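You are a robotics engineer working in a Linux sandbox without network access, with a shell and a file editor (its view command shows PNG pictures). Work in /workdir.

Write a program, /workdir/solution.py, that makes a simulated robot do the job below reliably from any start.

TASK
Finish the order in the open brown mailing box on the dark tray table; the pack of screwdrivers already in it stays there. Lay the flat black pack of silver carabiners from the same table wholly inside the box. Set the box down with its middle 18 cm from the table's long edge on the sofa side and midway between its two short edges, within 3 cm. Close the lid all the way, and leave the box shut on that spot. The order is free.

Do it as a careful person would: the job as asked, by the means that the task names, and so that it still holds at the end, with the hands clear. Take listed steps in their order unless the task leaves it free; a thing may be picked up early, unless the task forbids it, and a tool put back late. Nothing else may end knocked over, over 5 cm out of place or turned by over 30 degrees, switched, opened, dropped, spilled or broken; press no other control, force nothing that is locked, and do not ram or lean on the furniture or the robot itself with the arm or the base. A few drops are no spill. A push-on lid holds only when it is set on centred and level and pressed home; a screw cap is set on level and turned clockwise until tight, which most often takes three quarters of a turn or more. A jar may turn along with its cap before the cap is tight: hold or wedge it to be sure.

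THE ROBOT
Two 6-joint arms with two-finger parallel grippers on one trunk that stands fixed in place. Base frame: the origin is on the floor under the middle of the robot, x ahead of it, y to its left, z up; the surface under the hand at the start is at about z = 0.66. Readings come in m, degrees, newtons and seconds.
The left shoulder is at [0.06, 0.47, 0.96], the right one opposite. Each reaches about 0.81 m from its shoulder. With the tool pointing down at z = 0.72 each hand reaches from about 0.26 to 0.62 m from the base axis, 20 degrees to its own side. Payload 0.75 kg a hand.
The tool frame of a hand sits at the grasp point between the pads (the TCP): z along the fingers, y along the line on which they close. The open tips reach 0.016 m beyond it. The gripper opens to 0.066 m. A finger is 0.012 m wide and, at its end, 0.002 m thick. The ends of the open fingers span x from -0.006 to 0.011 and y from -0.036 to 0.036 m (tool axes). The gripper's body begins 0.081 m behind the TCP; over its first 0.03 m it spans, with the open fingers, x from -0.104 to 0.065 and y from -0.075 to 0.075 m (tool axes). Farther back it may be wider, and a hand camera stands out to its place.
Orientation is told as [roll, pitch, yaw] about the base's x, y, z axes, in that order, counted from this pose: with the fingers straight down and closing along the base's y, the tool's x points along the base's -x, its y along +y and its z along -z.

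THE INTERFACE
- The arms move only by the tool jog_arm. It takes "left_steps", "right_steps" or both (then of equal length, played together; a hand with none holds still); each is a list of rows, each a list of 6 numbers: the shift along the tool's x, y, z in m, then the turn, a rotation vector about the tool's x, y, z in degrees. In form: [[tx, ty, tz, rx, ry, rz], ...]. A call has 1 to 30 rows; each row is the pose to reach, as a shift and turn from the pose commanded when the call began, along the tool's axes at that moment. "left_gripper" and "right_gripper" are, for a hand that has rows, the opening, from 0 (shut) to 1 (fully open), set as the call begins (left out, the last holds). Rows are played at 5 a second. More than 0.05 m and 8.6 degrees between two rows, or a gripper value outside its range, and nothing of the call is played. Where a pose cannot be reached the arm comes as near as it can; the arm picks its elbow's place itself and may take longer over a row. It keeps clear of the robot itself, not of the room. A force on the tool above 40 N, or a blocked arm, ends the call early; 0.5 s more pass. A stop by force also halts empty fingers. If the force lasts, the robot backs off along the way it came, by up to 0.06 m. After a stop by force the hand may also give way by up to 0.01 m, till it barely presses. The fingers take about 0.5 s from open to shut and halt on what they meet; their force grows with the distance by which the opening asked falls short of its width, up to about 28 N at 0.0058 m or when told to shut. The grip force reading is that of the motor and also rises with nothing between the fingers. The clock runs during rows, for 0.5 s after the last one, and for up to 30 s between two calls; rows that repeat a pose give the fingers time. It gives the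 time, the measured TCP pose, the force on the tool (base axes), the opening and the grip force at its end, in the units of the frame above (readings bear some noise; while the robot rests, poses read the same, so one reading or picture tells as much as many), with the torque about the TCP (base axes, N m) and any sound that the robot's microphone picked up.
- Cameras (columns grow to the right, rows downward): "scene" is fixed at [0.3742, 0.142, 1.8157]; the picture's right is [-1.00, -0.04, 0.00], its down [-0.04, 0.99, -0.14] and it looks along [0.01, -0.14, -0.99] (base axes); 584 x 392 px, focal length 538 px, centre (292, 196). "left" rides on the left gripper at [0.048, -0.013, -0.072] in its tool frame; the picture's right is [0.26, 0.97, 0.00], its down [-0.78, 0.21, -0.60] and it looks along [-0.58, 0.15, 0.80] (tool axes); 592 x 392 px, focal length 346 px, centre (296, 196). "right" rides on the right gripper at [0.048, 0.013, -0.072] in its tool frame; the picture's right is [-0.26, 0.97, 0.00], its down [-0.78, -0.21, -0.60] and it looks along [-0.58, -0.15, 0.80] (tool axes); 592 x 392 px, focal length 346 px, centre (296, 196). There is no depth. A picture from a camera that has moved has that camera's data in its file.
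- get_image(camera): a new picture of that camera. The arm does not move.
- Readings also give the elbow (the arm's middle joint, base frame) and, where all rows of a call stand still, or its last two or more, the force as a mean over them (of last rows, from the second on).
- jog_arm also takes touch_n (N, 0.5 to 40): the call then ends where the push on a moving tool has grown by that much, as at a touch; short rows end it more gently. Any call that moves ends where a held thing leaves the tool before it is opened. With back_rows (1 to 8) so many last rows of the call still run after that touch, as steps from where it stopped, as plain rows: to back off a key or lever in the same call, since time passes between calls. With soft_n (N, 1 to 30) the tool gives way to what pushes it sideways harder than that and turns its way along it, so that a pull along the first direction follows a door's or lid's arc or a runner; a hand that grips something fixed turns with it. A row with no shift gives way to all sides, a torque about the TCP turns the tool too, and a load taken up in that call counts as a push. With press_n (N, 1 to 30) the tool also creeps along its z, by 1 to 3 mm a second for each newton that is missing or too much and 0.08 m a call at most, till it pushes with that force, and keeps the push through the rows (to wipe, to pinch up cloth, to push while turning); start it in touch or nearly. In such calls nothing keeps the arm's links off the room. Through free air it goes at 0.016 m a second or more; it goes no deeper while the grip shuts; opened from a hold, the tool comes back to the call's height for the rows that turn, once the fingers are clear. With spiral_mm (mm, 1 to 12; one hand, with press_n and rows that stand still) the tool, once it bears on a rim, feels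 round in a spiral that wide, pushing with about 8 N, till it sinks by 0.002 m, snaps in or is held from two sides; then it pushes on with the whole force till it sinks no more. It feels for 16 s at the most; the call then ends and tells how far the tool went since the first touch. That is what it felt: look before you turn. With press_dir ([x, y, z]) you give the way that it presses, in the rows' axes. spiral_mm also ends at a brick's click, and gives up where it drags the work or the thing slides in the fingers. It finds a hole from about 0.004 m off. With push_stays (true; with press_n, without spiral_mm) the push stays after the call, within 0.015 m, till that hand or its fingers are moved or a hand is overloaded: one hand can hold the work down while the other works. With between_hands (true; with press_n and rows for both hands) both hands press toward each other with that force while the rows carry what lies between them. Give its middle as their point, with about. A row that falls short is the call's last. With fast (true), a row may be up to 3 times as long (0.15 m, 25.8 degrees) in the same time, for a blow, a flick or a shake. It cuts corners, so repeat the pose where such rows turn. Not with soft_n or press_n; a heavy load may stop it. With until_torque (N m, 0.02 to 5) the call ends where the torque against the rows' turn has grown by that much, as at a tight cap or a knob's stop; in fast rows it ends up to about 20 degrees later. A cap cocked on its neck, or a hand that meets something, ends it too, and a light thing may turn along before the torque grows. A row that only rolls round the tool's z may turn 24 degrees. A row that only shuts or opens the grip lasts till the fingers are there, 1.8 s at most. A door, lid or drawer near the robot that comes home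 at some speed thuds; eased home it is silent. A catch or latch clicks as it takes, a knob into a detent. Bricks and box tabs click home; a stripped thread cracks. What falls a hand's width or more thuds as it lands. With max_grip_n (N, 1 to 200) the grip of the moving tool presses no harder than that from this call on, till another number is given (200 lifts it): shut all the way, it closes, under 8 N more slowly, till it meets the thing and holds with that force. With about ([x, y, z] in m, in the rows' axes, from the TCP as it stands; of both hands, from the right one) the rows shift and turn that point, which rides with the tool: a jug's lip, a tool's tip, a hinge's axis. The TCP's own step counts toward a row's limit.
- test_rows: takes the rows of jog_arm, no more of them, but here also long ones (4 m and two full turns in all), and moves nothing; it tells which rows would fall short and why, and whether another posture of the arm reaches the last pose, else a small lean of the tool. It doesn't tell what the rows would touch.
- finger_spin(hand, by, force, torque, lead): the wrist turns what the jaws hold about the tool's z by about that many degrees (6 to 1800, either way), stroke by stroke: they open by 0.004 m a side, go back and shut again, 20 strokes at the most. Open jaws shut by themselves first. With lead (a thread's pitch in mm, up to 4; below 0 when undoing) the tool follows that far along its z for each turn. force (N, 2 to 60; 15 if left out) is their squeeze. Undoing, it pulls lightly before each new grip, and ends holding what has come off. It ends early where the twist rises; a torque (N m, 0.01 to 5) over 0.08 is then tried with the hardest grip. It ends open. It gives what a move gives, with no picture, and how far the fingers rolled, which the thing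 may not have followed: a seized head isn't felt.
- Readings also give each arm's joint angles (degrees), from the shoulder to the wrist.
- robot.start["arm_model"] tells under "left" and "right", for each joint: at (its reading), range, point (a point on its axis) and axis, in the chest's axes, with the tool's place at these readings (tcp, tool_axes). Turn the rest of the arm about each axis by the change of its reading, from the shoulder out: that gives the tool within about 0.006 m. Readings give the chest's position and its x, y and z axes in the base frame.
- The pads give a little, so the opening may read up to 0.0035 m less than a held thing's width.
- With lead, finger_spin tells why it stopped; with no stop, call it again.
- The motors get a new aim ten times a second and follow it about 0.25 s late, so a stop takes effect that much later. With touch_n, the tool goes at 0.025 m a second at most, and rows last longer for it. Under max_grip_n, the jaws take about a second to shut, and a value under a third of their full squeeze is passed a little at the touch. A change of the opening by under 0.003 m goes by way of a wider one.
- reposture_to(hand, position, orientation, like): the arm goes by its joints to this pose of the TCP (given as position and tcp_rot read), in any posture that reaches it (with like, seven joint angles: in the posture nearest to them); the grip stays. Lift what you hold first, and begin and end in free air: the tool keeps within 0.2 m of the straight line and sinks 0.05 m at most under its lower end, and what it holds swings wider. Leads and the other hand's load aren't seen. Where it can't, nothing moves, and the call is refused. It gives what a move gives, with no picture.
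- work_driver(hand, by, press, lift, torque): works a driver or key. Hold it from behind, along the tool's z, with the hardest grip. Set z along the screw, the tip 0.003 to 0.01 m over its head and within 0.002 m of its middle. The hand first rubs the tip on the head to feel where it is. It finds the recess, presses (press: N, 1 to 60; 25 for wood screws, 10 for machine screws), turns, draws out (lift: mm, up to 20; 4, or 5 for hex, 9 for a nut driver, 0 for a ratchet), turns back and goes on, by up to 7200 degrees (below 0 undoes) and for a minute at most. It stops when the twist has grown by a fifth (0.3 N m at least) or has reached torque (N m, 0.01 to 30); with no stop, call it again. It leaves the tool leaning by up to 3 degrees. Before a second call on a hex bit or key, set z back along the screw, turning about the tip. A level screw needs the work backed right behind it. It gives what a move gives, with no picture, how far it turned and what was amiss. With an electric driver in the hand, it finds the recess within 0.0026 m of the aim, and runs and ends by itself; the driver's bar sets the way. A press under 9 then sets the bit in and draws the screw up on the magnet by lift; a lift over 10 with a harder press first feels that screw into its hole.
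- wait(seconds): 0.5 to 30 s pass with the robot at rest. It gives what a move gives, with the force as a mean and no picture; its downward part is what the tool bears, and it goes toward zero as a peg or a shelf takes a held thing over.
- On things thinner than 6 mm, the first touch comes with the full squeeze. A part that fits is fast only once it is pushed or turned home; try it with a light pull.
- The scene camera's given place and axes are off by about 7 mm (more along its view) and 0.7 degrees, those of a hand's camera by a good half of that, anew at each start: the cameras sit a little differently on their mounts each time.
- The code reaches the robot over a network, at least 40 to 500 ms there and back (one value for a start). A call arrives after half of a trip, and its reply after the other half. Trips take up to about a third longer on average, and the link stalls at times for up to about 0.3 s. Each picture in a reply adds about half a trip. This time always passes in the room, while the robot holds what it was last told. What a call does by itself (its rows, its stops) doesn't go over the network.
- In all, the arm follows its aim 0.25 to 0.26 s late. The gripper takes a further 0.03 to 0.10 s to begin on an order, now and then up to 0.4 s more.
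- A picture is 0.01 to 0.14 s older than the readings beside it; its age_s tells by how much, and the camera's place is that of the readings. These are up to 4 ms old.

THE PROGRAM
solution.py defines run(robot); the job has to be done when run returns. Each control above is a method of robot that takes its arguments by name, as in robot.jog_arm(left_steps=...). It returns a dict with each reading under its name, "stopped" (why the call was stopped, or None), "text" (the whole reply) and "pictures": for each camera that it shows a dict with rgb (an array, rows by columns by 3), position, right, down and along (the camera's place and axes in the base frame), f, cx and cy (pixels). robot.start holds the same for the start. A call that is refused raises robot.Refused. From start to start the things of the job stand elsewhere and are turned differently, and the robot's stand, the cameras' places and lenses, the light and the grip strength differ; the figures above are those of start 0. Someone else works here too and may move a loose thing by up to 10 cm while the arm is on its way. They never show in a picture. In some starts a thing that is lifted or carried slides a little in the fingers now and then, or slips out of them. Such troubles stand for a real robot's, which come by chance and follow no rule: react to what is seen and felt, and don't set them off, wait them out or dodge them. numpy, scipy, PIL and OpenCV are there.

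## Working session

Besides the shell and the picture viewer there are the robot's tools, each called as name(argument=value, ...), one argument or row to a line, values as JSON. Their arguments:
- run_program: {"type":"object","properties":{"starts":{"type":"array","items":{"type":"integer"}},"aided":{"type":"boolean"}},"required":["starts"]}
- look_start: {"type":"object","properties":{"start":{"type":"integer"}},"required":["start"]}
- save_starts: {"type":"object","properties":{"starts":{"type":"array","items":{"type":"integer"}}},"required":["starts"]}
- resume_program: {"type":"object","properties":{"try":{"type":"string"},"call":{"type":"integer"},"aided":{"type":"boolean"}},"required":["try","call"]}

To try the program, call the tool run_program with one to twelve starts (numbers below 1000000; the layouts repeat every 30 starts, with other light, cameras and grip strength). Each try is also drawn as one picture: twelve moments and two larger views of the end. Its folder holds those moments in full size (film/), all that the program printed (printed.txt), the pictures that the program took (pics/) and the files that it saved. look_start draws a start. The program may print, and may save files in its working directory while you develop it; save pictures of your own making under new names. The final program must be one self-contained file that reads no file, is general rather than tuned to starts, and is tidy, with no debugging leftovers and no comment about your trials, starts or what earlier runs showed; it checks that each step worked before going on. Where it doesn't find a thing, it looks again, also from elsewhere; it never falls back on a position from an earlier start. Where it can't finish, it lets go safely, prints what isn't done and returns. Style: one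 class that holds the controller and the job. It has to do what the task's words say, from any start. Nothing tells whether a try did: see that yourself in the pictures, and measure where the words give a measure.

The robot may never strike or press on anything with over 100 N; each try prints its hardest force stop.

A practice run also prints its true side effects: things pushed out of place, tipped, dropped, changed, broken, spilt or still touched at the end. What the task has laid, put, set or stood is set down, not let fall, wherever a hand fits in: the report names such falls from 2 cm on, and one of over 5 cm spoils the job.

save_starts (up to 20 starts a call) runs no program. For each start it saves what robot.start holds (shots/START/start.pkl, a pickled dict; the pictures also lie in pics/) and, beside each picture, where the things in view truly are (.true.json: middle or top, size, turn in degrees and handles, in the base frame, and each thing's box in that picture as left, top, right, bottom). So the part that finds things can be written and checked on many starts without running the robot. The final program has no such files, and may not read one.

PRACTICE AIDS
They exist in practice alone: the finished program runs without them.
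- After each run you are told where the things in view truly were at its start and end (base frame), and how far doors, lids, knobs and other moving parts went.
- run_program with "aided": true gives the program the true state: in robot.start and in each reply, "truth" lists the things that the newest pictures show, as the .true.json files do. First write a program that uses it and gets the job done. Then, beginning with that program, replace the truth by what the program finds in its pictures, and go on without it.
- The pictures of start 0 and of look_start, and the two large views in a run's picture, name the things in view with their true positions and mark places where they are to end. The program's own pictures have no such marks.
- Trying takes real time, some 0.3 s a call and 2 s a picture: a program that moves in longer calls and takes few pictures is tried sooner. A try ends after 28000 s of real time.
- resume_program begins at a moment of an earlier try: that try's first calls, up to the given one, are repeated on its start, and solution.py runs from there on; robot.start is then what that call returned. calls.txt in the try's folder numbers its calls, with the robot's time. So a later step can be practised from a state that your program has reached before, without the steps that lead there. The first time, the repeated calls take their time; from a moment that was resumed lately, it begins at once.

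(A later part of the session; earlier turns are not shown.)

View /tmp/m.png

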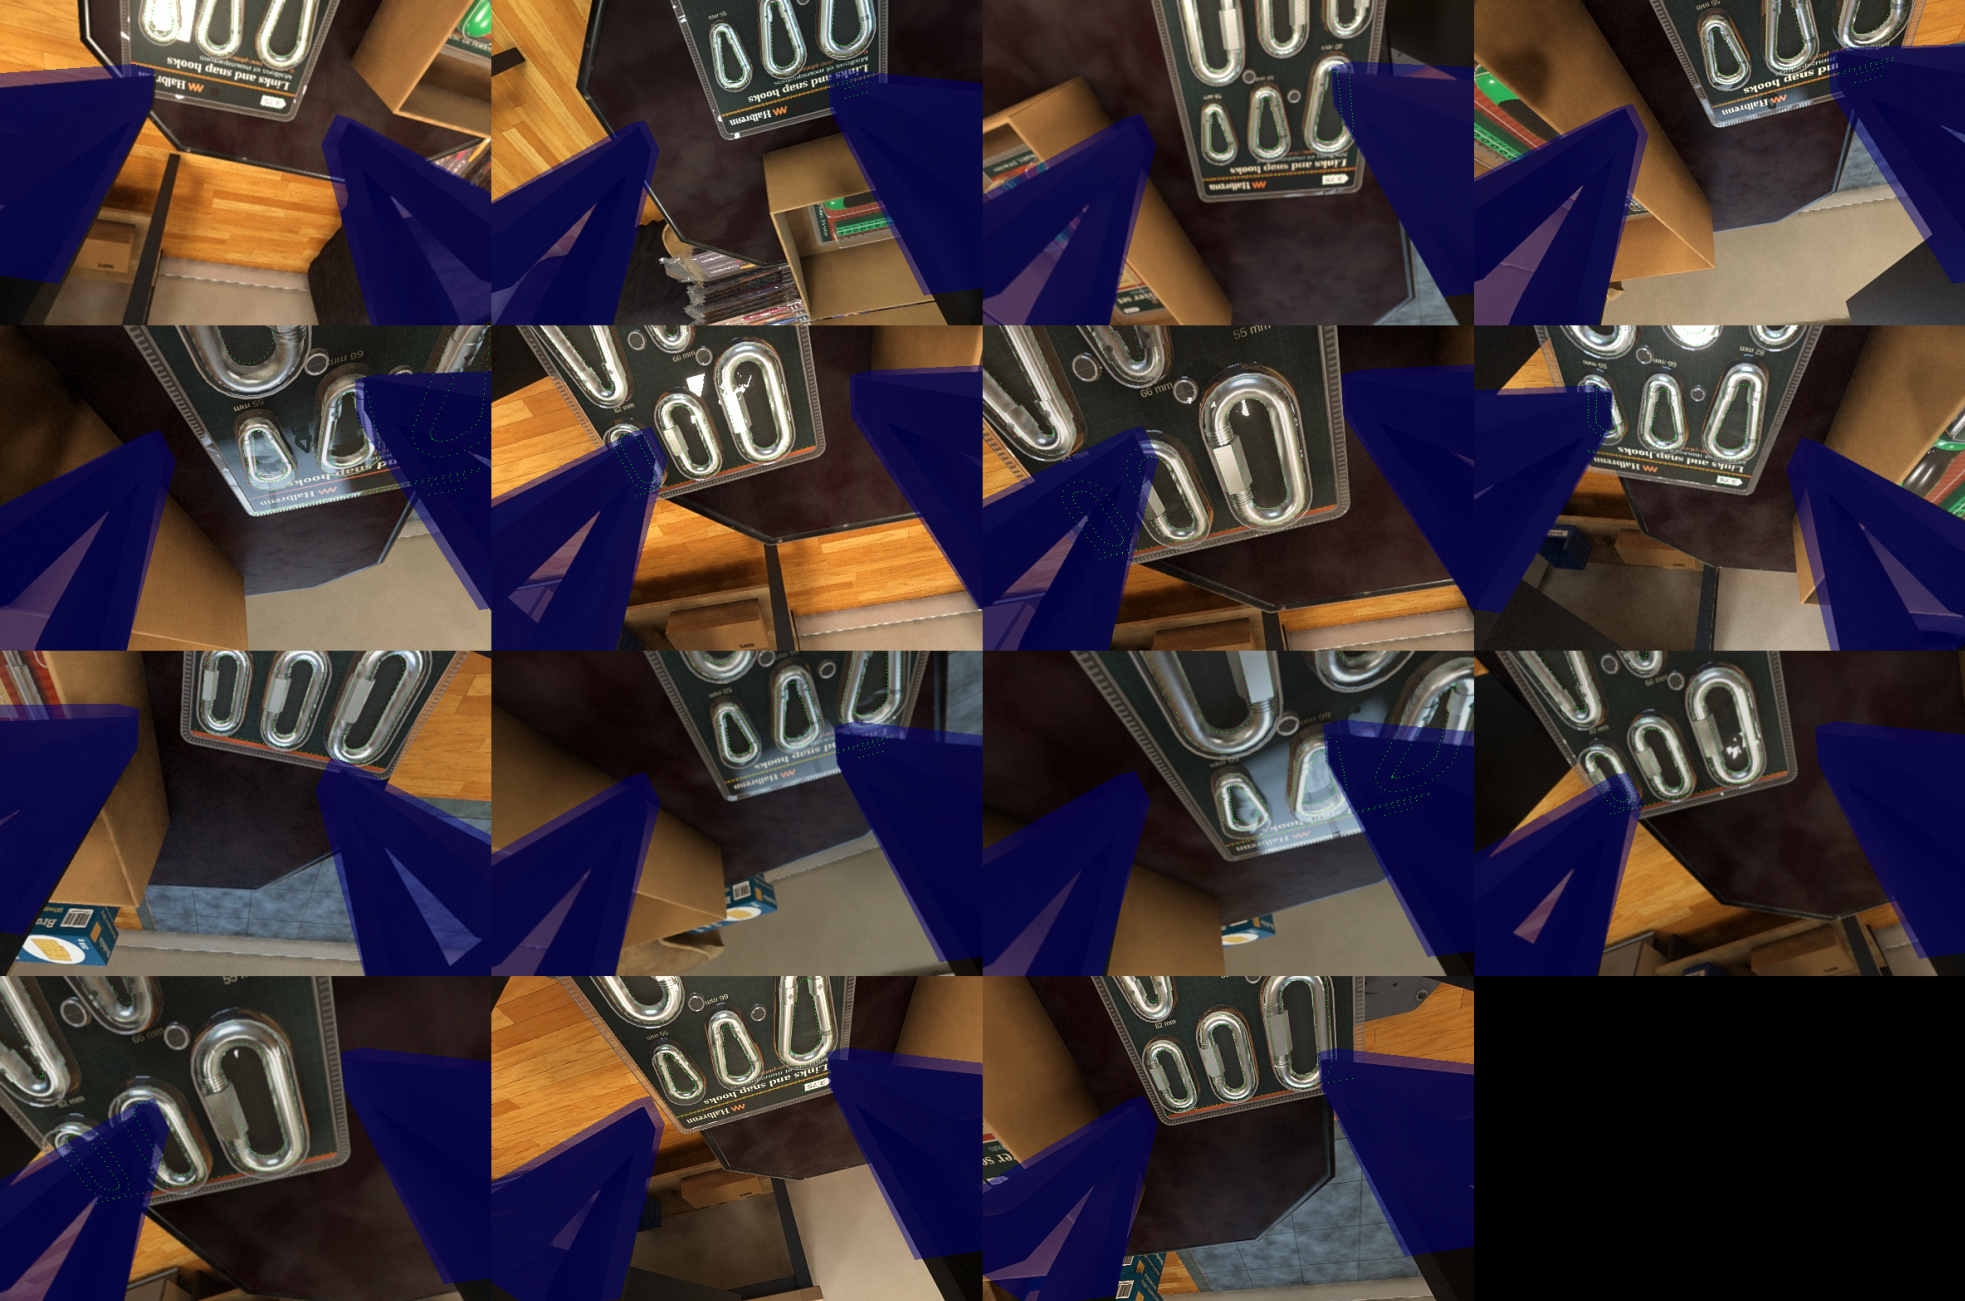

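```bash
cd /workdir/dev; ls -la . src; cat src/a_head.py; cat mk.sh
```

```text
.:
total 13836
drwxr-xr-x 3 agent agent     4096 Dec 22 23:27 .
drwxr-xr-x 7 agent agent     4096 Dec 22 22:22 ..
-rw-r--r-- 1 agent agent     1258 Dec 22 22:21 common.py
-rw-r--r-- 1 agent agent     1298 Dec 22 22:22 e1.py
-rw-r--r-- 1 agent agent     1604 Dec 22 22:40 e2.py
-rw-r--r-- 1 agent agent     1619 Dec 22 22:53 e3.py
-rw-r--r-- 1 agent agent     1823 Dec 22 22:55 e4.py
-rw-r--r-- 1 agent agent     1413 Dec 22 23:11 e5.py
-rw-r--r-- 1 agent agent      678 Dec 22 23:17 e6.py
-rw-r--r-- 1 agent agent   101272 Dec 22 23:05 fing.pkl
-rw-r--r-- 1 agent agent      915 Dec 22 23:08 g.py
-rw-r--r-- 1 agent agent      427 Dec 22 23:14 jl.py
-rw-r--r-- 1 agent agent     1051 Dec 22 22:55 kin.py
-rw-r--r-- 1 agent agent      428 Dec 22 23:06 l.py
-rw-r--r-- 1 agent agent     3739 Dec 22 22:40 lib0.py
-rwxr-xr-x 1 agent agent       77 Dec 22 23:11 mk.sh
-rw-r--r-- 1 agent agent      527 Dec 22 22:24 mont.py
-rw-r--r-- 1 agent agent     2326 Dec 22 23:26 off.py
-rw-r--r-- 1 agent agent 13933673 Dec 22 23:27 packs.pkl
-rw-r--r-- 1 agent agent     1200 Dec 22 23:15 q.py
-rw-r--r-- 1 agent agent     1399 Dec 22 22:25 rect1.py
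drwxr-xr-x 2 agent agent     4096 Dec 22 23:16 src
-rw-r--r-- 1 agent agent      399 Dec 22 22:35 t1.py
-rw-r--r-- 1 agent agent     1203 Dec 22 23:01 t2.py
-rw-r--r-- 1 agent agent     3115 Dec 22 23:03 t3.py
-rw-r--r-- 1 agent agent     4431 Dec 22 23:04 t3b.py
-rw-r--r-- 1 agent agent     5148 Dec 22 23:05 t3c.py
-rw-r--r-- 1 agent agent      886 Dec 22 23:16 t5.py
-rw-r--r-- 1 agent agent      676 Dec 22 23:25 t6.py
-rw-r--r-- 1 agent agent      774 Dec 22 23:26 t7.py
-rw-r--r-- 1 agent agent     5258 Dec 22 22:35 vis0.py

src:
total 40
drwxr-xr-x 2 agent agent  4096 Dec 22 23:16 .
drwxr-xr-x 3 agent agent  4096 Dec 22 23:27 ..
-rw-r--r-- 1 agent agent  2039 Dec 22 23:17 a_head.py
-rw-r--r-- 1 agent agent 10966 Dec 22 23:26 b_vision.py
-rw-r--r-- 1 agent agent  8699 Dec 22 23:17 c_motion.py
-rw-r--r-- 1 agent agent  2523 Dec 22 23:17 spy.py
import cv2
import numpy as np
from numpy.linalg import inv, norm
from scipy.spatial.transform import Rotation as Rot

HANDS = ('right', 'left')
SIDE = {'left': 1, 'right': -1}
UPPER_ARM, FOREARM, WRIST = 0.306, 0.300, 0.200
FULL_OPENING, TIP = 0.066, 0.016
DOWN = np.diag([-1.0, 1.0, -1.0, 1.0])
FLANGE = Rot.from_matrix([[0, 0, 1], [0, 1, 0], [-1, 0, 0]])
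# Reading less command of each joint after it has turned backward (first row) or forward.
JOINT_LAG = np.radians([[0.15, 2.1, 0.7, 0.3, 0.3, 0.3], [-0.1, -0.1, -0.4, -0.3, -0.4, -0.3]])


def shift(x=0.0, y=0.0, z=0.0):
    pose = np.eye(4)
    pose[:3, 3] = x, y, z
    return pose


def turn(x=0.0, y=0.0, z=0.0):
    """Pose turned by a rotation vector in degrees."""
    pose = np.eye(4)
    pose[:3, :3] = Rot.from_rotvec([x, y, z], degrees=True).as_matrix()
    return pose


def place(pose):
    return pose[..., :3, 3]


def yaw(pose):
    return np.degrees(np.arctan2(pose[1, 0], pose[0, 0]))


def tilt(pose):
    return np.degrees(np.arccos(np.clip(pose[2, 2], -1, 1)))


def unit(vectors):
    return vectors / norm(vectors, axis=-1, keepdims=True)


def apply(poses, points):
    """Points (n, 3) carried by one pose or by a stack of poses."""
    return points @ np.swapaxes(poses[..., :3, :3], -1, -2) + poses[..., None, :3, 3]


def apart(a, b):
    """Distance and angle between two poses."""
    return norm(place(a) - place(b)), np.degrees(Rot.from_matrix(a[:3, :3].T @ b[:3, :3]).magnitude())


def line(poses, step=0.02, swing=6.0):
    """Evenly spaced poses along straight lines through the given ones, without the first."""
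    out = []
    for a, b in zip(poses, poses[1:]):
        move = place(b) - place(a)
        spin = Rot.from_matrix(a[:3, :3].T @ b[:3, :3]).as_rotvec(degrees=True)
        count = int(max(norm(move) / step, norm(spin) / swing)) + 1
        out += [shift(*move * t) @ a @ turn(*spin * t) for t in np.arange(1, count + 1) / count]
    return np.array(out)


REST = {hand: shift(0.24, 0.5 * SIDE[hand], 1.1) @ DOWN for hand in HANDS}
#!/bin/sh
cd /workdir/dev; cat src/[a-r]_*.py src/spy.py $1 > ../solution.py
```

```bash
cd /workdir/dev; cat src/b_vision.py
```

```text
# Table frame: middle of the top, x toward the sofa. Box frame: middle of the bottom, x toward the hinge.
TABLE_Z, TABLE_HALF, TABLE_THICKNESS = 0.66, (0.20, 0.30), 0.02
TABLE_OUTLINE = np.array([(x * side, y * side, 0) for side in (1, -1)
                          for x, y in ((0.11, -0.3), (0.2, -0.21), (0.2, 0.21), (0.11, 0.3))])
BOX_HALF, BOX_HEIGHT, WALL = (0.0925, 0.1725), 0.088, 0.004
LID_LENGTH, LID_FLAP, LID_OPEN = 0.19, 0.03, 100.0
SPOT_FROM_EDGE = 0.18
# Pack frame: middle of the card, y toward its header.
PACK_HALF = (0.081, 0.1095)
# Each carabiner: x, y and radius of one bend, y and radius of the other, thickness.
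CARABINERS = np.array([(-47.5, 33, 16, -14.5, 7.5, 8), (5, 38.5, 13.2, 1, 6, 6.4), (50, 40.5, 11, 8.5, 5, 5.4),
                       (-53.5, -56, 9.7, -82, 9.7, 5), (-9.5, -50, 11.3, -81, 11.3, 6),
                       (41, -37.5, 13.8, -78, 13.8, 8)]) / 1000
# The plate that carries the arms, as lowest and highest corner in the base frame.
PLATFORM = np.array([(-0.3, -0.6, 0.773), (0.18, 0.6, 0.833)])
# Outlines of the open fingers as the right hand's camera sees them, in the tool frame.
FINGER_OUTLINES = np.array([[(16.5, -45.2, -19.9), (7.5, -35.7, 16.2), (0.9, -33.2, 12.0), (-8.0, -33.2, -28.5)],
                            [(-6.3, 32.8, -35.5), (-2.1, 32.8, 18.3), (8.7, 32.8, 17.1), (17.2, 41.8, -15.3)]]) / 1000
# The gripper behind its fingers as balls (x, y, z, radius) in the tool frame.
HAND_BALLS = np.array([(x, y, -96, 16) for x in (-12, 12) for y in (-62, -31, 0, 31, 62)]
                      + [(-82, 0, -112, 33), (-40, 0, -112, 20), (52, 13, -78, 14), (52, -13, -78, 14),
                         (0, 0, -145, 35), (0, 0, -200, 40)]) / 1000


def corners(half, z=0.0):
    return np.array([(1, -1, 1), (1, 1, 1), (-1, 1, 1), (-1, -1, 1)]) * [*half, z]


def project(picture, points):
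    seen = (points - picture['position']) @ np.array([picture['right'], picture['down'], picture['along']]).T
    return seen[..., :2] / np.maximum(seen[..., 2:], 1e-3) * picture['f'] + [picture['cx'] - 0.5, picture['cy'] - 0.5]


def sample(image, pixels):
    return cv2.remap(image, pixels.astype(np.float32), None, cv2.INTER_LINEAR, borderValue=np.nan)


def brightness(picture):
    return np.log(picture['rgb'].max(-1).astype(np.float32) + 20)


def lightness(picture):
    """Low for things as dark as the table, high for all others; thin highlights are left out."""
    image = cv2.morphologyEx(brightness(picture), cv2.MORPH_OPEN, np.ones((3, 3)))
    return 0.5 * np.tanh(3 * (image - np.percentile(image[~picture['hidden']], 75) + 0.6))


def brownness(picture):
    red, _, blue = cv2.split(picture['rgb'].astype(np.float32))
    return np.log(np.maximum(red - blue, 0) + 25)


def smooth(picture, image, sigma):
    """Blurred image, NaN where the robot is in the way."""
    return np.where(picture['hidden'], np.nan, cv2.GaussianBlur(image, (0, 0), max(0.5, sigma)))


def edge_pairs(outline, eye, gap, step):
    """Points to the left and to the right of an outline as it is seen from eye, as an array (2, n, 3)."""
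    points, normals = [], []
    for a, b in zip(outline, outline[1:]):
        count = max(4, int(norm(b - a) / step))
        points.append(a + (b - a) * (np.arange(count)[:, None] + 0.5) / count)
        normals.append(unit(np.cross(eye - points[-1], b - a)))
    return np.vstack(points) + np.vstack(normals) * np.array([gap, -gap])[:, None, None]


def silhouette(outline, height, sides, eye, gap):
    """Points just inside and just outside the silhouette of some sides of an upright prism."""
    pairs = []
    for side in sides:
        ends = np.roll(outline, -side, 0)[:2]
        turned_away = np.cross(ends[1] - ends[0], eye - ends[0])[2] > 0
        pairs.append(edge_pairs(ends + [0, 0, height * turned_away], eye, gap, 0.006))
    return np.hstack(pairs)


def platform_marks(eye, gap):
    """Pairs of a light and a dark point that show the platform. The other *_marks do so for their things."""
    low, high = PLATFORM
    outline = np.where(corners((1, 1)) > 0, high, low)
    return silhouette(outline, high[2] - low[2], [0], eye, gap)[::-1]


def table_marks(eye, gap):
    return silhouette(TABLE_OUTLINE - [0, 0, TABLE_THICKNESS], TABLE_THICKNESS, range(8), eye, gap)[::-1]


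def box_marks(eye, gap):
    return silhouette(corners(BOX_HALF), BOX_HEIGHT, range(1, 4), eye, gap)


def shut_box_marks(eye, gap):
    return silhouette(corners(BOX_HALF), BOX_HEIGHT + WALL, range(4), eye, gap)


def pack_marks(eye, gap):
    pairs = []
    for x, y1, r1, y2, r2, wire in CARABINERS:
        angle = np.linspace(0, 2 * np.pi, 121)
        upper = np.sin(angle) > (r2 - r1) / (y1 - y2) - 1e-6
        radius = np.where(upper, r1, r2)
        ring = np.c_[x + radius * np.cos(angle), np.where(upper, y1, y2) + radius * np.sin(angle)]
        length = np.r_[0, np.cumsum(norm(np.diff(ring, axis=0), axis=1))]
        along = np.linspace(0, length[-1], int(length[-1] / 0.003), endpoint=False)
        ring = np.c_[np.interp(along, length, ring[:, 0]), np.interp(along, length, ring[:, 1]),
                     np.full(len(along), 0.001 + 0.7 * wire)]
        normal = unit(np.cross(np.roll(ring, -1, 0) - np.roll(ring, 1, 0), eye - ring))
        pairs += [[ring + n * max(wire / 2 - gap, 0), ring + n * (wire / 2 + gap)] for n in (normal, -normal)]
    for x1, x2, y, half in ((-0.072, 0.073, 0.0805, 0.0011), (-0.072, 0.073, 0.0805, -0.0011),
                            (-0.072, 0.073, -0.0995, 0.0015), (-0.066, -0.045, 0.0915, 0.005),
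                            (-0.066, -0.045, 0.0915, -0.005)):
        stripe = np.array([(x, y, 0.001) for x in np.arange(x1, x2, 0.004)])
        normal = np.array([0, np.sign(half), 0])
        pairs.append([stripe + normal * max(abs(half) - gap, 0), stripe + normal * (abs(half) + gap)])
    return np.hstack(pairs)


def search(score, start, spread, rounds=12, count=240):
    """The vector with the best score near a start, by repeated sampling around the best ones so far."""
    random = np.random.default_rng(0)
    mean = best = start
    scatter = np.diag(np.square(spread))
    for _ in range(rounds):
        tries = np.vstack([best, mean, random.multivariate_normal(mean, scatter, count)])
        top = tries[np.argsort(-score(tries))[:count // 8]]
        scatter = 0.35 * scatter + 0.65 * (top - mean).T @ (top - mean) / len(top)
        best, mean = top[0], top.mean(0)
    return best


def fit(picture, image, marks, pose, spread, gaps=(0.005, 0.003, 0.0015)):
    """Move a pose (spread: m along and degrees about its axes) until its marks match the image.

    Returns the pose, the mean contrast of the marks in view (1 at best) and the share of them in view.
    """
    def moved(offsets):
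        offsets = offsets * spread
        steps = np.tile(np.eye(4), (len(offsets), 1, 1))
        steps[:, :3, 3], steps[:, :3, :3] = offsets[:, :3], Rot.from_rotvec(offsets[:, 3:], degrees=True).as_matrix()
        return pose @ steps

    def contrast(offsets):
        light, dark = np.hsplit(sample(blurred, project(picture, apply(moved(offsets), np.vstack(pairs)))), 2)
        return np.tanh(2 * (light - dark))

    def score(offsets):
        return np.nansum(contrast(offsets), 1) - 0.1 * np.square(offsets).sum(1)

    offset, pixel = np.zeros((1, 6)), norm(picture['position'] - place(pose)) / picture['f']
    for stage, gap in enumerate(np.maximum(gaps, pixel)):
        blurred = smooth(picture, image, 0.45 * gap / pixel)
        pairs = marks(apply(inv(moved(offset)[0]), picture['position'])[0], gap)
        offset = search(score, offset[0], np.repeat([0.35, 0.55], 3) ** stage)[None]
    values = contrast(offset)
    seen = np.isfinite(values)
    return moved(offset)[0], np.nansum(values) / max(seen.sum(), 1), seen.mean()


def find(picture, image, marks, plane, reach, yaws, cell, spread):
    """Up to three fits, the best first, of a thing that lies in the xy plane of a pose and within reach of it."""
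    eye = apply(inv(plane), picture['position'])[0]
    rim, cells = int(norm(marks(eye, 2 * cell), axis=2).max() * 1.15 / cell) + 3, int(reach / cell)
    x, y = np.meshgrid(*[np.arange(-cells - rim, cells + rim + 1) * cell] * 2)
    blurred = smooth(picture, image, 0.35 * cell * picture['f'] / norm(eye))
    view = sample(blurred, project(picture, apply(plane, np.dstack([x, y, 0 * x]))))
    seen = np.isfinite(view).astype(np.float32)
    near, wide = (cv2.GaussianBlur(np.nan_to_num(view), (0, 0), s) / (cv2.GaussianBlur(seen, (0, 0), s) + 1e-4)
                  for s in (0.9, 3.5))
    view = np.tanh(3 * (near - wide)) * seen
    matches = []
    for angle in yaws:
        pattern = np.zeros((2 * rim + 1,) * 2, np.float32)
        for points, sign in zip(apply(turn(z=angle), marks(apply(turn(z=-angle), eye)[0], 1.5 * cell)), (1, -1)):
            points = eye + (points - eye) * eye[2] / (eye[2] - points[:, 2:])
            column, row = np.clip(np.round(points[:, :2].T / cell).astype(int) + rim, 0, 2 * rim)
            np.add.at(pattern, (row, column), sign)
        _, value, _, at = cv2.minMaxLoc(cv2.matchTemplate(view, cv2.GaussianBlur(pattern, (0, 0), 0.7), cv2.TM_CCORR))
        matches.append((value, plane @ shift(*(np.array(at) - cells) * cell) @ turn(z=angle)))
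    poses = []
    for _, pose in sorted(matches, key=lambda match: -match[0]):
        if len(poses) < 3 and all((np.array(apart(pose, other)) > [0.02, 13]).any() for other in poses):
            poses.append(pose)
    return ranked(fit(picture, image, marks, pose, spread, np.array([2.5, 1.5, 0.75]) * cell) for pose in poses)


def ranked(fits):
    return sorted(fits, key=lambda item: -item[1] * item[2])


def hide(picture, points):
    """The picture with the convex shape of some points left out."""
    hull = cv2.convexHull(project(picture, points).astype(np.int32))
    return dict(picture, hidden=cv2.fillConvexPoly(picture['hidden'].astype(np.uint8), hull, 1) > 0)


def lid_pose(box, angle):
    """Frame in the middle of the hinge; the lid reaches along its -x and has its outside toward +z."""
    return box @ shift(BOX_HALF[0], 0, BOX_HEIGHT) @ turn(y=angle)


def find_table_and_box(picture):
    """Fits of the table and of the open box on it."""
    light, pairs = lightness(picture), []
    for box in find(picture, (brownness(picture) + light) / 2, box_marks, shift(0.45, 0, TABLE_Z), 0.55,
                    range(-66, 67, 3), 0.005, (0.008, 0.008, 0.004, 0, 0, 2)):
        body = [apply(box[0], corners(np.add(BOX_HALF, 0.008), z)) for z in (0, BOX_HEIGHT)]
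        lid_edge = apply(lid_pose(box[0], LID_OPEN) @ shift(-LID_LENGTH), corners((0.01, BOX_HALF[1] + 0.008), 0.01))
        table = find(hide(picture, np.vstack([*body, lid_edge])), light, table_marks, box[0], 0.22, range(-45, 46, 3),
                     0.005, (0.008, 0.008, 0.008, 0, 0, 2))[0]
        pairs.append((table, box))
    return max(pairs, key=lambda pair: pair[0][1] + pair[1][1])
```

```bash
cd /workdir/dev; cat src/c_motion.py; cat src/spy.py; cat off.py
```

```text
class Packer:
    def __init__(self, robot):
        self.robot = robot
        self.state = robot.start
        chest = np.array(self.state['chest position'])
        self.shoulder = {h: chest + self.state['arm_model'][h]['point'][1] for h in HANDS}
        self.command = {h: self.tool(h) for h in HANDS}
        self.lag = {h: JOINT_LAG.copy() for h in HANDS}
        self.mount = {h: np.zeros(3) for h in HANDS}

    def tool(self, hand):
        pose = shift(*self.state[hand + '_position'])
        pose[:3, :3] = Rot.from_euler('xyz', self.state[hand + '_tcp_rot'], degrees=True).as_matrix()
        return pose @ DOWN

    def joints(self, hand, tools):
        """Joint angles (n, 6) for a stack of tool poses."""
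        wrist = place(tools) - WRIST * tools[:, :3, 2] - self.shoulder[hand]
        span = norm(wrist, axis=1)
        bend = np.arccos(np.clip((span**2 - UPPER_ARM**2 - FOREARM**2) / (2 * UPPER_ARM * FOREARM), -1, 0.99))
        heading = np.arctan2(wrist[:, 1], wrist[:, 0])
        pitch = -np.arcsin(wrist[:, 2] / span) - np.arctan2(FOREARM * np.sin(bend), UPPER_ARM + FOREARM * np.cos(bend))
        forearm = Rot.from_euler('ZY', np.c_[heading, pitch + bend])
        rest = forearm.inv() * Rot.from_matrix(tools[:, :3, :3]) * FLANGE.inv()
        return np.c_[heading, pitch, bend, rest.as_euler('XYX')]

    def tools(self, hand, joints):
        """Tool poses for a stack of joint angles."""
        upper = Rot.from_euler('ZY', joints[:, :2])
        forearm = upper * Rot.from_euler('Y', joints[:, 2:3])
        gripper = forearm * Rot.from_euler('XYX', joints[:, 3:]) * FLANGE
        poses = np.tile(np.eye(4), (len(joints), 1, 1))
        poses[:, :3, :3] = gripper.as_matrix()
        poses[:, :3, 3] = (self.shoulder[hand] + upper.apply([UPPER_ARM, 0, 0])
                           + forearm.apply([FOREARM, 0, 0]) + gripper.apply([0, 0, WRIST]))
        return poses

    def swing(self, hand, poses, step=0.03, angle=7.0):
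        """Poses through the given ones, without the first, with the joints turning evenly between them."""
        joints, out = self.joints(hand, np.array(poses)), []
        for a, b in zip(joints, joints[1:]):
            count = 1
            while True:
                part = self.tools(hand, np.linspace(a, b, count + 1))
                excess = (np.array([apart(p, q) for p, q in zip(part, part[1:])]) / [step, angle]).max()
                if excess <= 1:
                    break
                count = int(count * excess) + 1
            out += list(part[1:])
        return np.array(out)

    def play(self, hand, commands, **options):
        """Send poses as rows. False if the robot stopped or fell short."""
        for first in range(0, len(commands), 30):
            part = np.array(commands[first:first + 30])
            steps = inv(self.command[hand]) @ part
            rows = np.c_[place(steps), Rot.from_matrix(steps[:, :3, :3]).as_rotvec(degrees=True)]
            self.state = self.robot.jog_arm(**{hand + '_steps': rows.tolist()}, **options)
            if self.state['stopped'] or 'out of reach' in self.state['text']:
                self.command[hand] = self.tool(hand)
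                return False
            self.command[hand] = part[-1]
        return True

    def follow(self, hand, path, free=True):
        """Lead the tool along a path, each joint commanded ahead by its lag. Free moves update the lag."""
        poses = np.array([self.tool(hand), *path])
        joints = self.joints(hand, poses)
        load = np.ones_like(joints)
        load[:, 1] = 0.2 + norm((place(poses) - self.shoulder[hand])[:, :2], axis=1) / 0.7
        lag = joints[0] - self.joints(hand, self.command[hand][None])[0]
        aims = []
        for before, after, scale in zip(joints, joints[1:], load[1:]):
            turning = np.minimum(abs(after - before) / np.radians(0.06), 1)
            lag = lag + turning * (np.where(after > before, *self.lag[hand][::-1]) * scale - lag)
            aims.append(after - lag)
        commands = self.swing(hand, [self.command[hand], *self.tools(hand, np.array(aims + aims[-1:]))], 0.048, 8.3)
        if not self.play(hand, commands):
            return False
        if free:
            reached = self.joints(hand, self.tool(hand)[None])[0]
            way = np.sign(joints[-1] - joints[-2])
            for j in np.flatnonzero((turning == 1) & (way * (reached - joints[max(0, len(joints) - 4)]) > -0.001)):
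                self.lag[hand][int(way[j] > 0), j] = np.clip((reached[j] - aims[-1][j]) / load[-1, j], -0.03, 0.06)
        return True

    def take_up(self, hand):
        """Bring a hand to its rest by an absolute move, so that its commanded pose is known from then on."""
        self.state = self.robot.reposture_to(hand=hand, position=place(REST[hand]).tolist(), orientation=[0, 0, 0],
                                             like=self.state[hand + '_joint angles'])
        self.command[hand] = self.tool(hand) if self.state['stopped'] else REST[hand]

    def grip(self, hand, opening):
        self.play(hand, [self.command[hand]] * 3, **{hand + '_gripper': opening / FULL_OPENING})
        return self.state[hand + '_opening']

    def settle(self, hand, goal, tolerance=0.0015, step=0.012):
        for _ in range(3):
            if not self.follow(hand, line([self.tool(hand), goal], step, 4)):
                return False
            if apart(self.tool(hand), goal)[0] < tolerance:
                break
        return True

    def hand_balls(self, opening):
        """The whole gripper as balls in the tool frame."""
        fingers = [(0.004, side * (opening / 2 + out), z, radius) for side in (1, -1)
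                   for out, z, radius in ((0.002, 0.011, 0.005), (0.005, -0.012, 0.009), (0.008, -0.035, 0.012),
                                          (0.014, -0.06, 0.018))]
        return np.vstack([fingers, HAND_BALLS])

    def arm_balls(self, hand):
        """The arm and its gripper where they are now, as balls in the base frame."""
        balls = self.hand_balls(self.state[hand + '_opening'])
        balls[:, :3] = apply(self.tool(hand), balls[:, :3])
        elbow = self.state[hand + '_elbow']
        links = np.vstack([np.linspace(self.shoulder[hand], elbow, 10), np.linspace(elbow, balls[-1, :3], 10)])
        return np.vstack([balls, np.c_[links, np.full(len(links), 0.04)]])

    def look(self, camera):
        """A new picture, with the pixels marked that show the robot itself."""
        return self.annotate(camera, self.robot.get_image(camera=camera)['pictures'][camera])

    def annotate(self, camera, picture):
        picture = {key: np.array(value) for key, value in picture.items()}
        hidden = np.zeros(picture['rgb'].shape[:2], np.uint8)
        if camera == 'scene':
            (x1, y1, _), (x2, y2, z) = PLATFORM
            shapes = [np.array([(x1, y1, z), (x1, y2, z), (x2 + 0.005, y2, z), (x2 + 0.005, y1, z)])]
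            balls = np.vstack([self.arm_balls(hand) for hand in HANDS])
            sizes = (balls[:, 3] + 0.018) * picture['f'] / ((balls[:, :3] - picture['position']) @ picture['along'])
            for (column, row), size in zip(project(picture, balls[:, :3]), sizes):
                cv2.circle(hidden, (int(column), int(row)), int(size), 1, -1)
        else:
            tool = self.tool(camera)
            picture['position'] = picture['position'] + tool[:3, :3] @ self.mount[camera]
            finger = np.array([(-3, -1, 18), (10, -1, 18), (10, 5, 18), (-3, 5, 18),
                               (-9, -1, -45), (22, -1, -45), (24, 22, -45), (-9, 22, -45)]) / 1000
            finger[:, 1] += self.state[camera + '_opening'] / 2
            shapes = [apply(tool, finger * [1, side, 1]) for side in (1, -1)]
        for shape in shapes:
            cv2.fillConvexPoly(hidden, cv2.convexHull(project(picture, shape).astype(np.int32)), 1)
        return dict(picture, hidden=hidden > 0)

    def calibrate(self, hand, picture):
        """Find from the outlines of the open fingers how far the hand's camera sits off its given place."""
        outlines = FINGER_OUTLINES if hand == 'right' else FINGER_OUTLINES[:, ::-1] * [1, -1, 1]
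        tool, picture = self.tool(hand), dict(picture, hidden=False)

        def marks(eye, gap):
            return np.hstack([edge_pairs(outline, eye, gap, 0.001) for outline in outlines])

        fits = [fit(picture, brightness(picture) * 0.75, marks, shift(*picture['along'] * depth) @ tool,
                    [0.003] * 3 + [0] * 3, (0.002, 0.0006)) for depth in (-0.012, 0, 0.012)]
        pose, score, _ = max(fits, key=lambda item: item[1] * item[2])
        return self.mount[hand] - place(inv(tool) @ pose), score


import pickle,time,traceback
np.set_printoptions(precision=4,suppress=True,linewidth=200)
class Spy:
    """development wrapper: logs calls, pictures and truth"""
    def __init__(s,r):
        s.r=r;s.start=r.start;s.Refused=r.Refused;s.log=[];s.pics=[];s.truth={};s.last=r.start;s.n=0;s.tag='';s.upd(r.start)
    def upd(s,r):
        for t in (r.get('truth') or []):
            if isinstance(t,dict): s.truth[t['name']]=t
    def jog_arm(s,**k):
        r=s.r.jog_arm(**k);s.n+=1;s.upd(r);s.last=r
        extra=[l for l in r['text'].split('\n') if l and not l.startswith(('left_','right_','chest','t:')) and 'joints allow' not in l and 'stops so far' not in l]
        if extra:print('  TEXT',s.n,extra)
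        return r
    def reposture_to(s,**k):
        s.n+=1;r=s.r.reposture_to(**k);s.last=r;h=k['hand'];print('  repost',r['t'],r['stopped'],r[h+'_position'],r[h+'_tcp_rot']);return r
    def wait(s,**k):
        s.n+=1;r=s.r.wait(**k);s.last=r;return r
    def get_image(s,camera):
        r=s.r.get_image(camera=camera);s.n+=1;s.upd(r)
        s.pics.append(dict(n=s.n,cam=camera,tag=s.tag,truth=dict(s.truth),seen=[t['name'] for t in r.get('truth') or []],state={k:v for k,v in s.last.items() if k.startswith(('left','right'))}))
        return r
    def pose(s,name):
        t=s.truth[name]
        if name=='mailing box':return shift(*t['centre'][:2],.66)@turn(z=t['yaw']+90)
        if name=='tray table':return shift(*t['top'])@turn(z=t['yaw']+90)
        return shift(*t['centre'][:2],t['centre'][2]-.007)@turn(z=t['yaw'])
    def tp(s,tag='',keys=('carab','mailing','screwdriver')):
        print('TRUE',tag,{k[:5]+k[-3:]:v['now'] if 'now' in v else (v.get('centre'),v.get('yaw'),v.get('tilt'),v.get('foot_top_z')) for k,v in s.truth.items() if k.startswith(keys)})
class Dev(Packer):
    def follow(s,hand,path,*a,**k):
        t0=s.tool(hand);c0=s.command[hand];r=super().follow(hand,path,*a,**k);t=s.tool(hand);L=s.state
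        s.robot.log.append((hand,s.joints(hand,np.array([t0,c0,t,s.command[hand]])),s.joints(hand,np.array(path)),r,a,k))
        print(f"  #{s.robot.n} t{L['t']:.0f} {hand} to",place(path[-1]).round(3),'err mm',((place(t)-place(path[-1]))*1000).round(1),'%.1f deg'%apart(t,path[-1])[1],'F',L[hand+'_wrist_force'],'op',L[hand+'_opening'],'' if r else 'STOP')
        return r
def run(robot):
    spy=Spy(robot)
    try:experiment(spy)
    except Exception:print(traceback.format_exc())
    finally:
        pickle.dump((spy.log,spy.pics),open('log.pkl','wb'));print('\n'*3000)
import glob,types,time,sys
from common import load,loadpic,Image,pickle,json
for f in sorted(glob.glob('/workdir/dev/src/[a-r]_*.py')):
    globals().setdefault('_s',[]).append(open(f).read())
exec(''.join(_s))
np.set_printoptions(precision=3,suppress=True,linewidth=200)
def draw(pic,items,sc=1):
    im=pic['rgb'].copy();im[pic['hidden']]=im[pic['hidden']]//2+np.array([0,0,60],np.uint8)
    im=cv2.resize(im,None,fx=sc,fy=sc,interpolation=cv2.INTER_CUBIC)
    for marks,T in items:
        for u in project(pic,apply(T,marks(apply(inv(T),pic['position'])[0],0)[0])): 
            x,y=((u+.5)*sc-.5).round().astype(int)
            if 0<=x<im.shape[1] and 0<=y<im.shape[0]: im[y,x]=(0,255,0)
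    return im
def sheet(T,cols,out='/tmp/m.png',sc=1):
    h,w=max(t.shape[0] for t in T),max(t.shape[1] for t in T);W=np.zeros((h*((len(T)+cols-1)//cols),w*cols,3),np.uint8)
    for i,t in enumerate(T):W[i//cols*h:i//cols*h+t.shape[0],i%cols*w:i%cols*w+t.shape[1]]=t
    Image.fromarray(cv2.resize(W,None,fx=sc,fy=sc,interpolation=cv2.INTER_AREA)).save(out)
def tpose(t,name):
    t=t[name]
    if name=='mailing box':return shift(*t['centre'][:2],.66)@turn(z=t['yaw']+90)
    if name=='tray table':return shift(*t['top'])@turn(z=t['yaw']+90)
    return shift(*t['centre'][:2],t['centre'][2]-.007)@turn(z=t['yaw'])
def diff(a,b): return np.r_[(place(a)-place(b))*1000,(yaw(a)-yaw(b)+180)%360-180].round(1)
_d0=load(0)[0]
def runpics(run,cal=False):
    """yields (meta, packer, picture) for every picture of a run"""
    _,P=pickle.load(open(run+'/log.pkl','rb'));F=[f for f in sorted(glob.glob(run+'/pics/*.png')) if '/000_' not in f]
    s=int(run.split('start')[-1]);b=Packer(types.SimpleNamespace(start=_d0))
    if cal and 'mount' not in P[-1]:
        for h in HANDS:
            c=loadpic(run+f'/pics/000_{h}.png');c={k:c[k] for k in('position','right','down','along','f','cx','cy','rgb')}
            c0=_d0['pictures'][h];c.update({k:np.array(c0[k]) for k in('position','right','down','along')})
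            b.mount[h],sc=b.calibrate(h,c)
    for m,f in zip(P,F):
        b.state=m['state'];m['file']=f;m['layout']=load(s%30)[1];m['start']=s
        if 'mount' in m:b.mount=m['mount']
        c=loadpic(f);c={k:c[k] for k in('position','right','down','along','f','cx','cy','rgb')}
        yield m,b,b.annotate(m['cam'],c)
```

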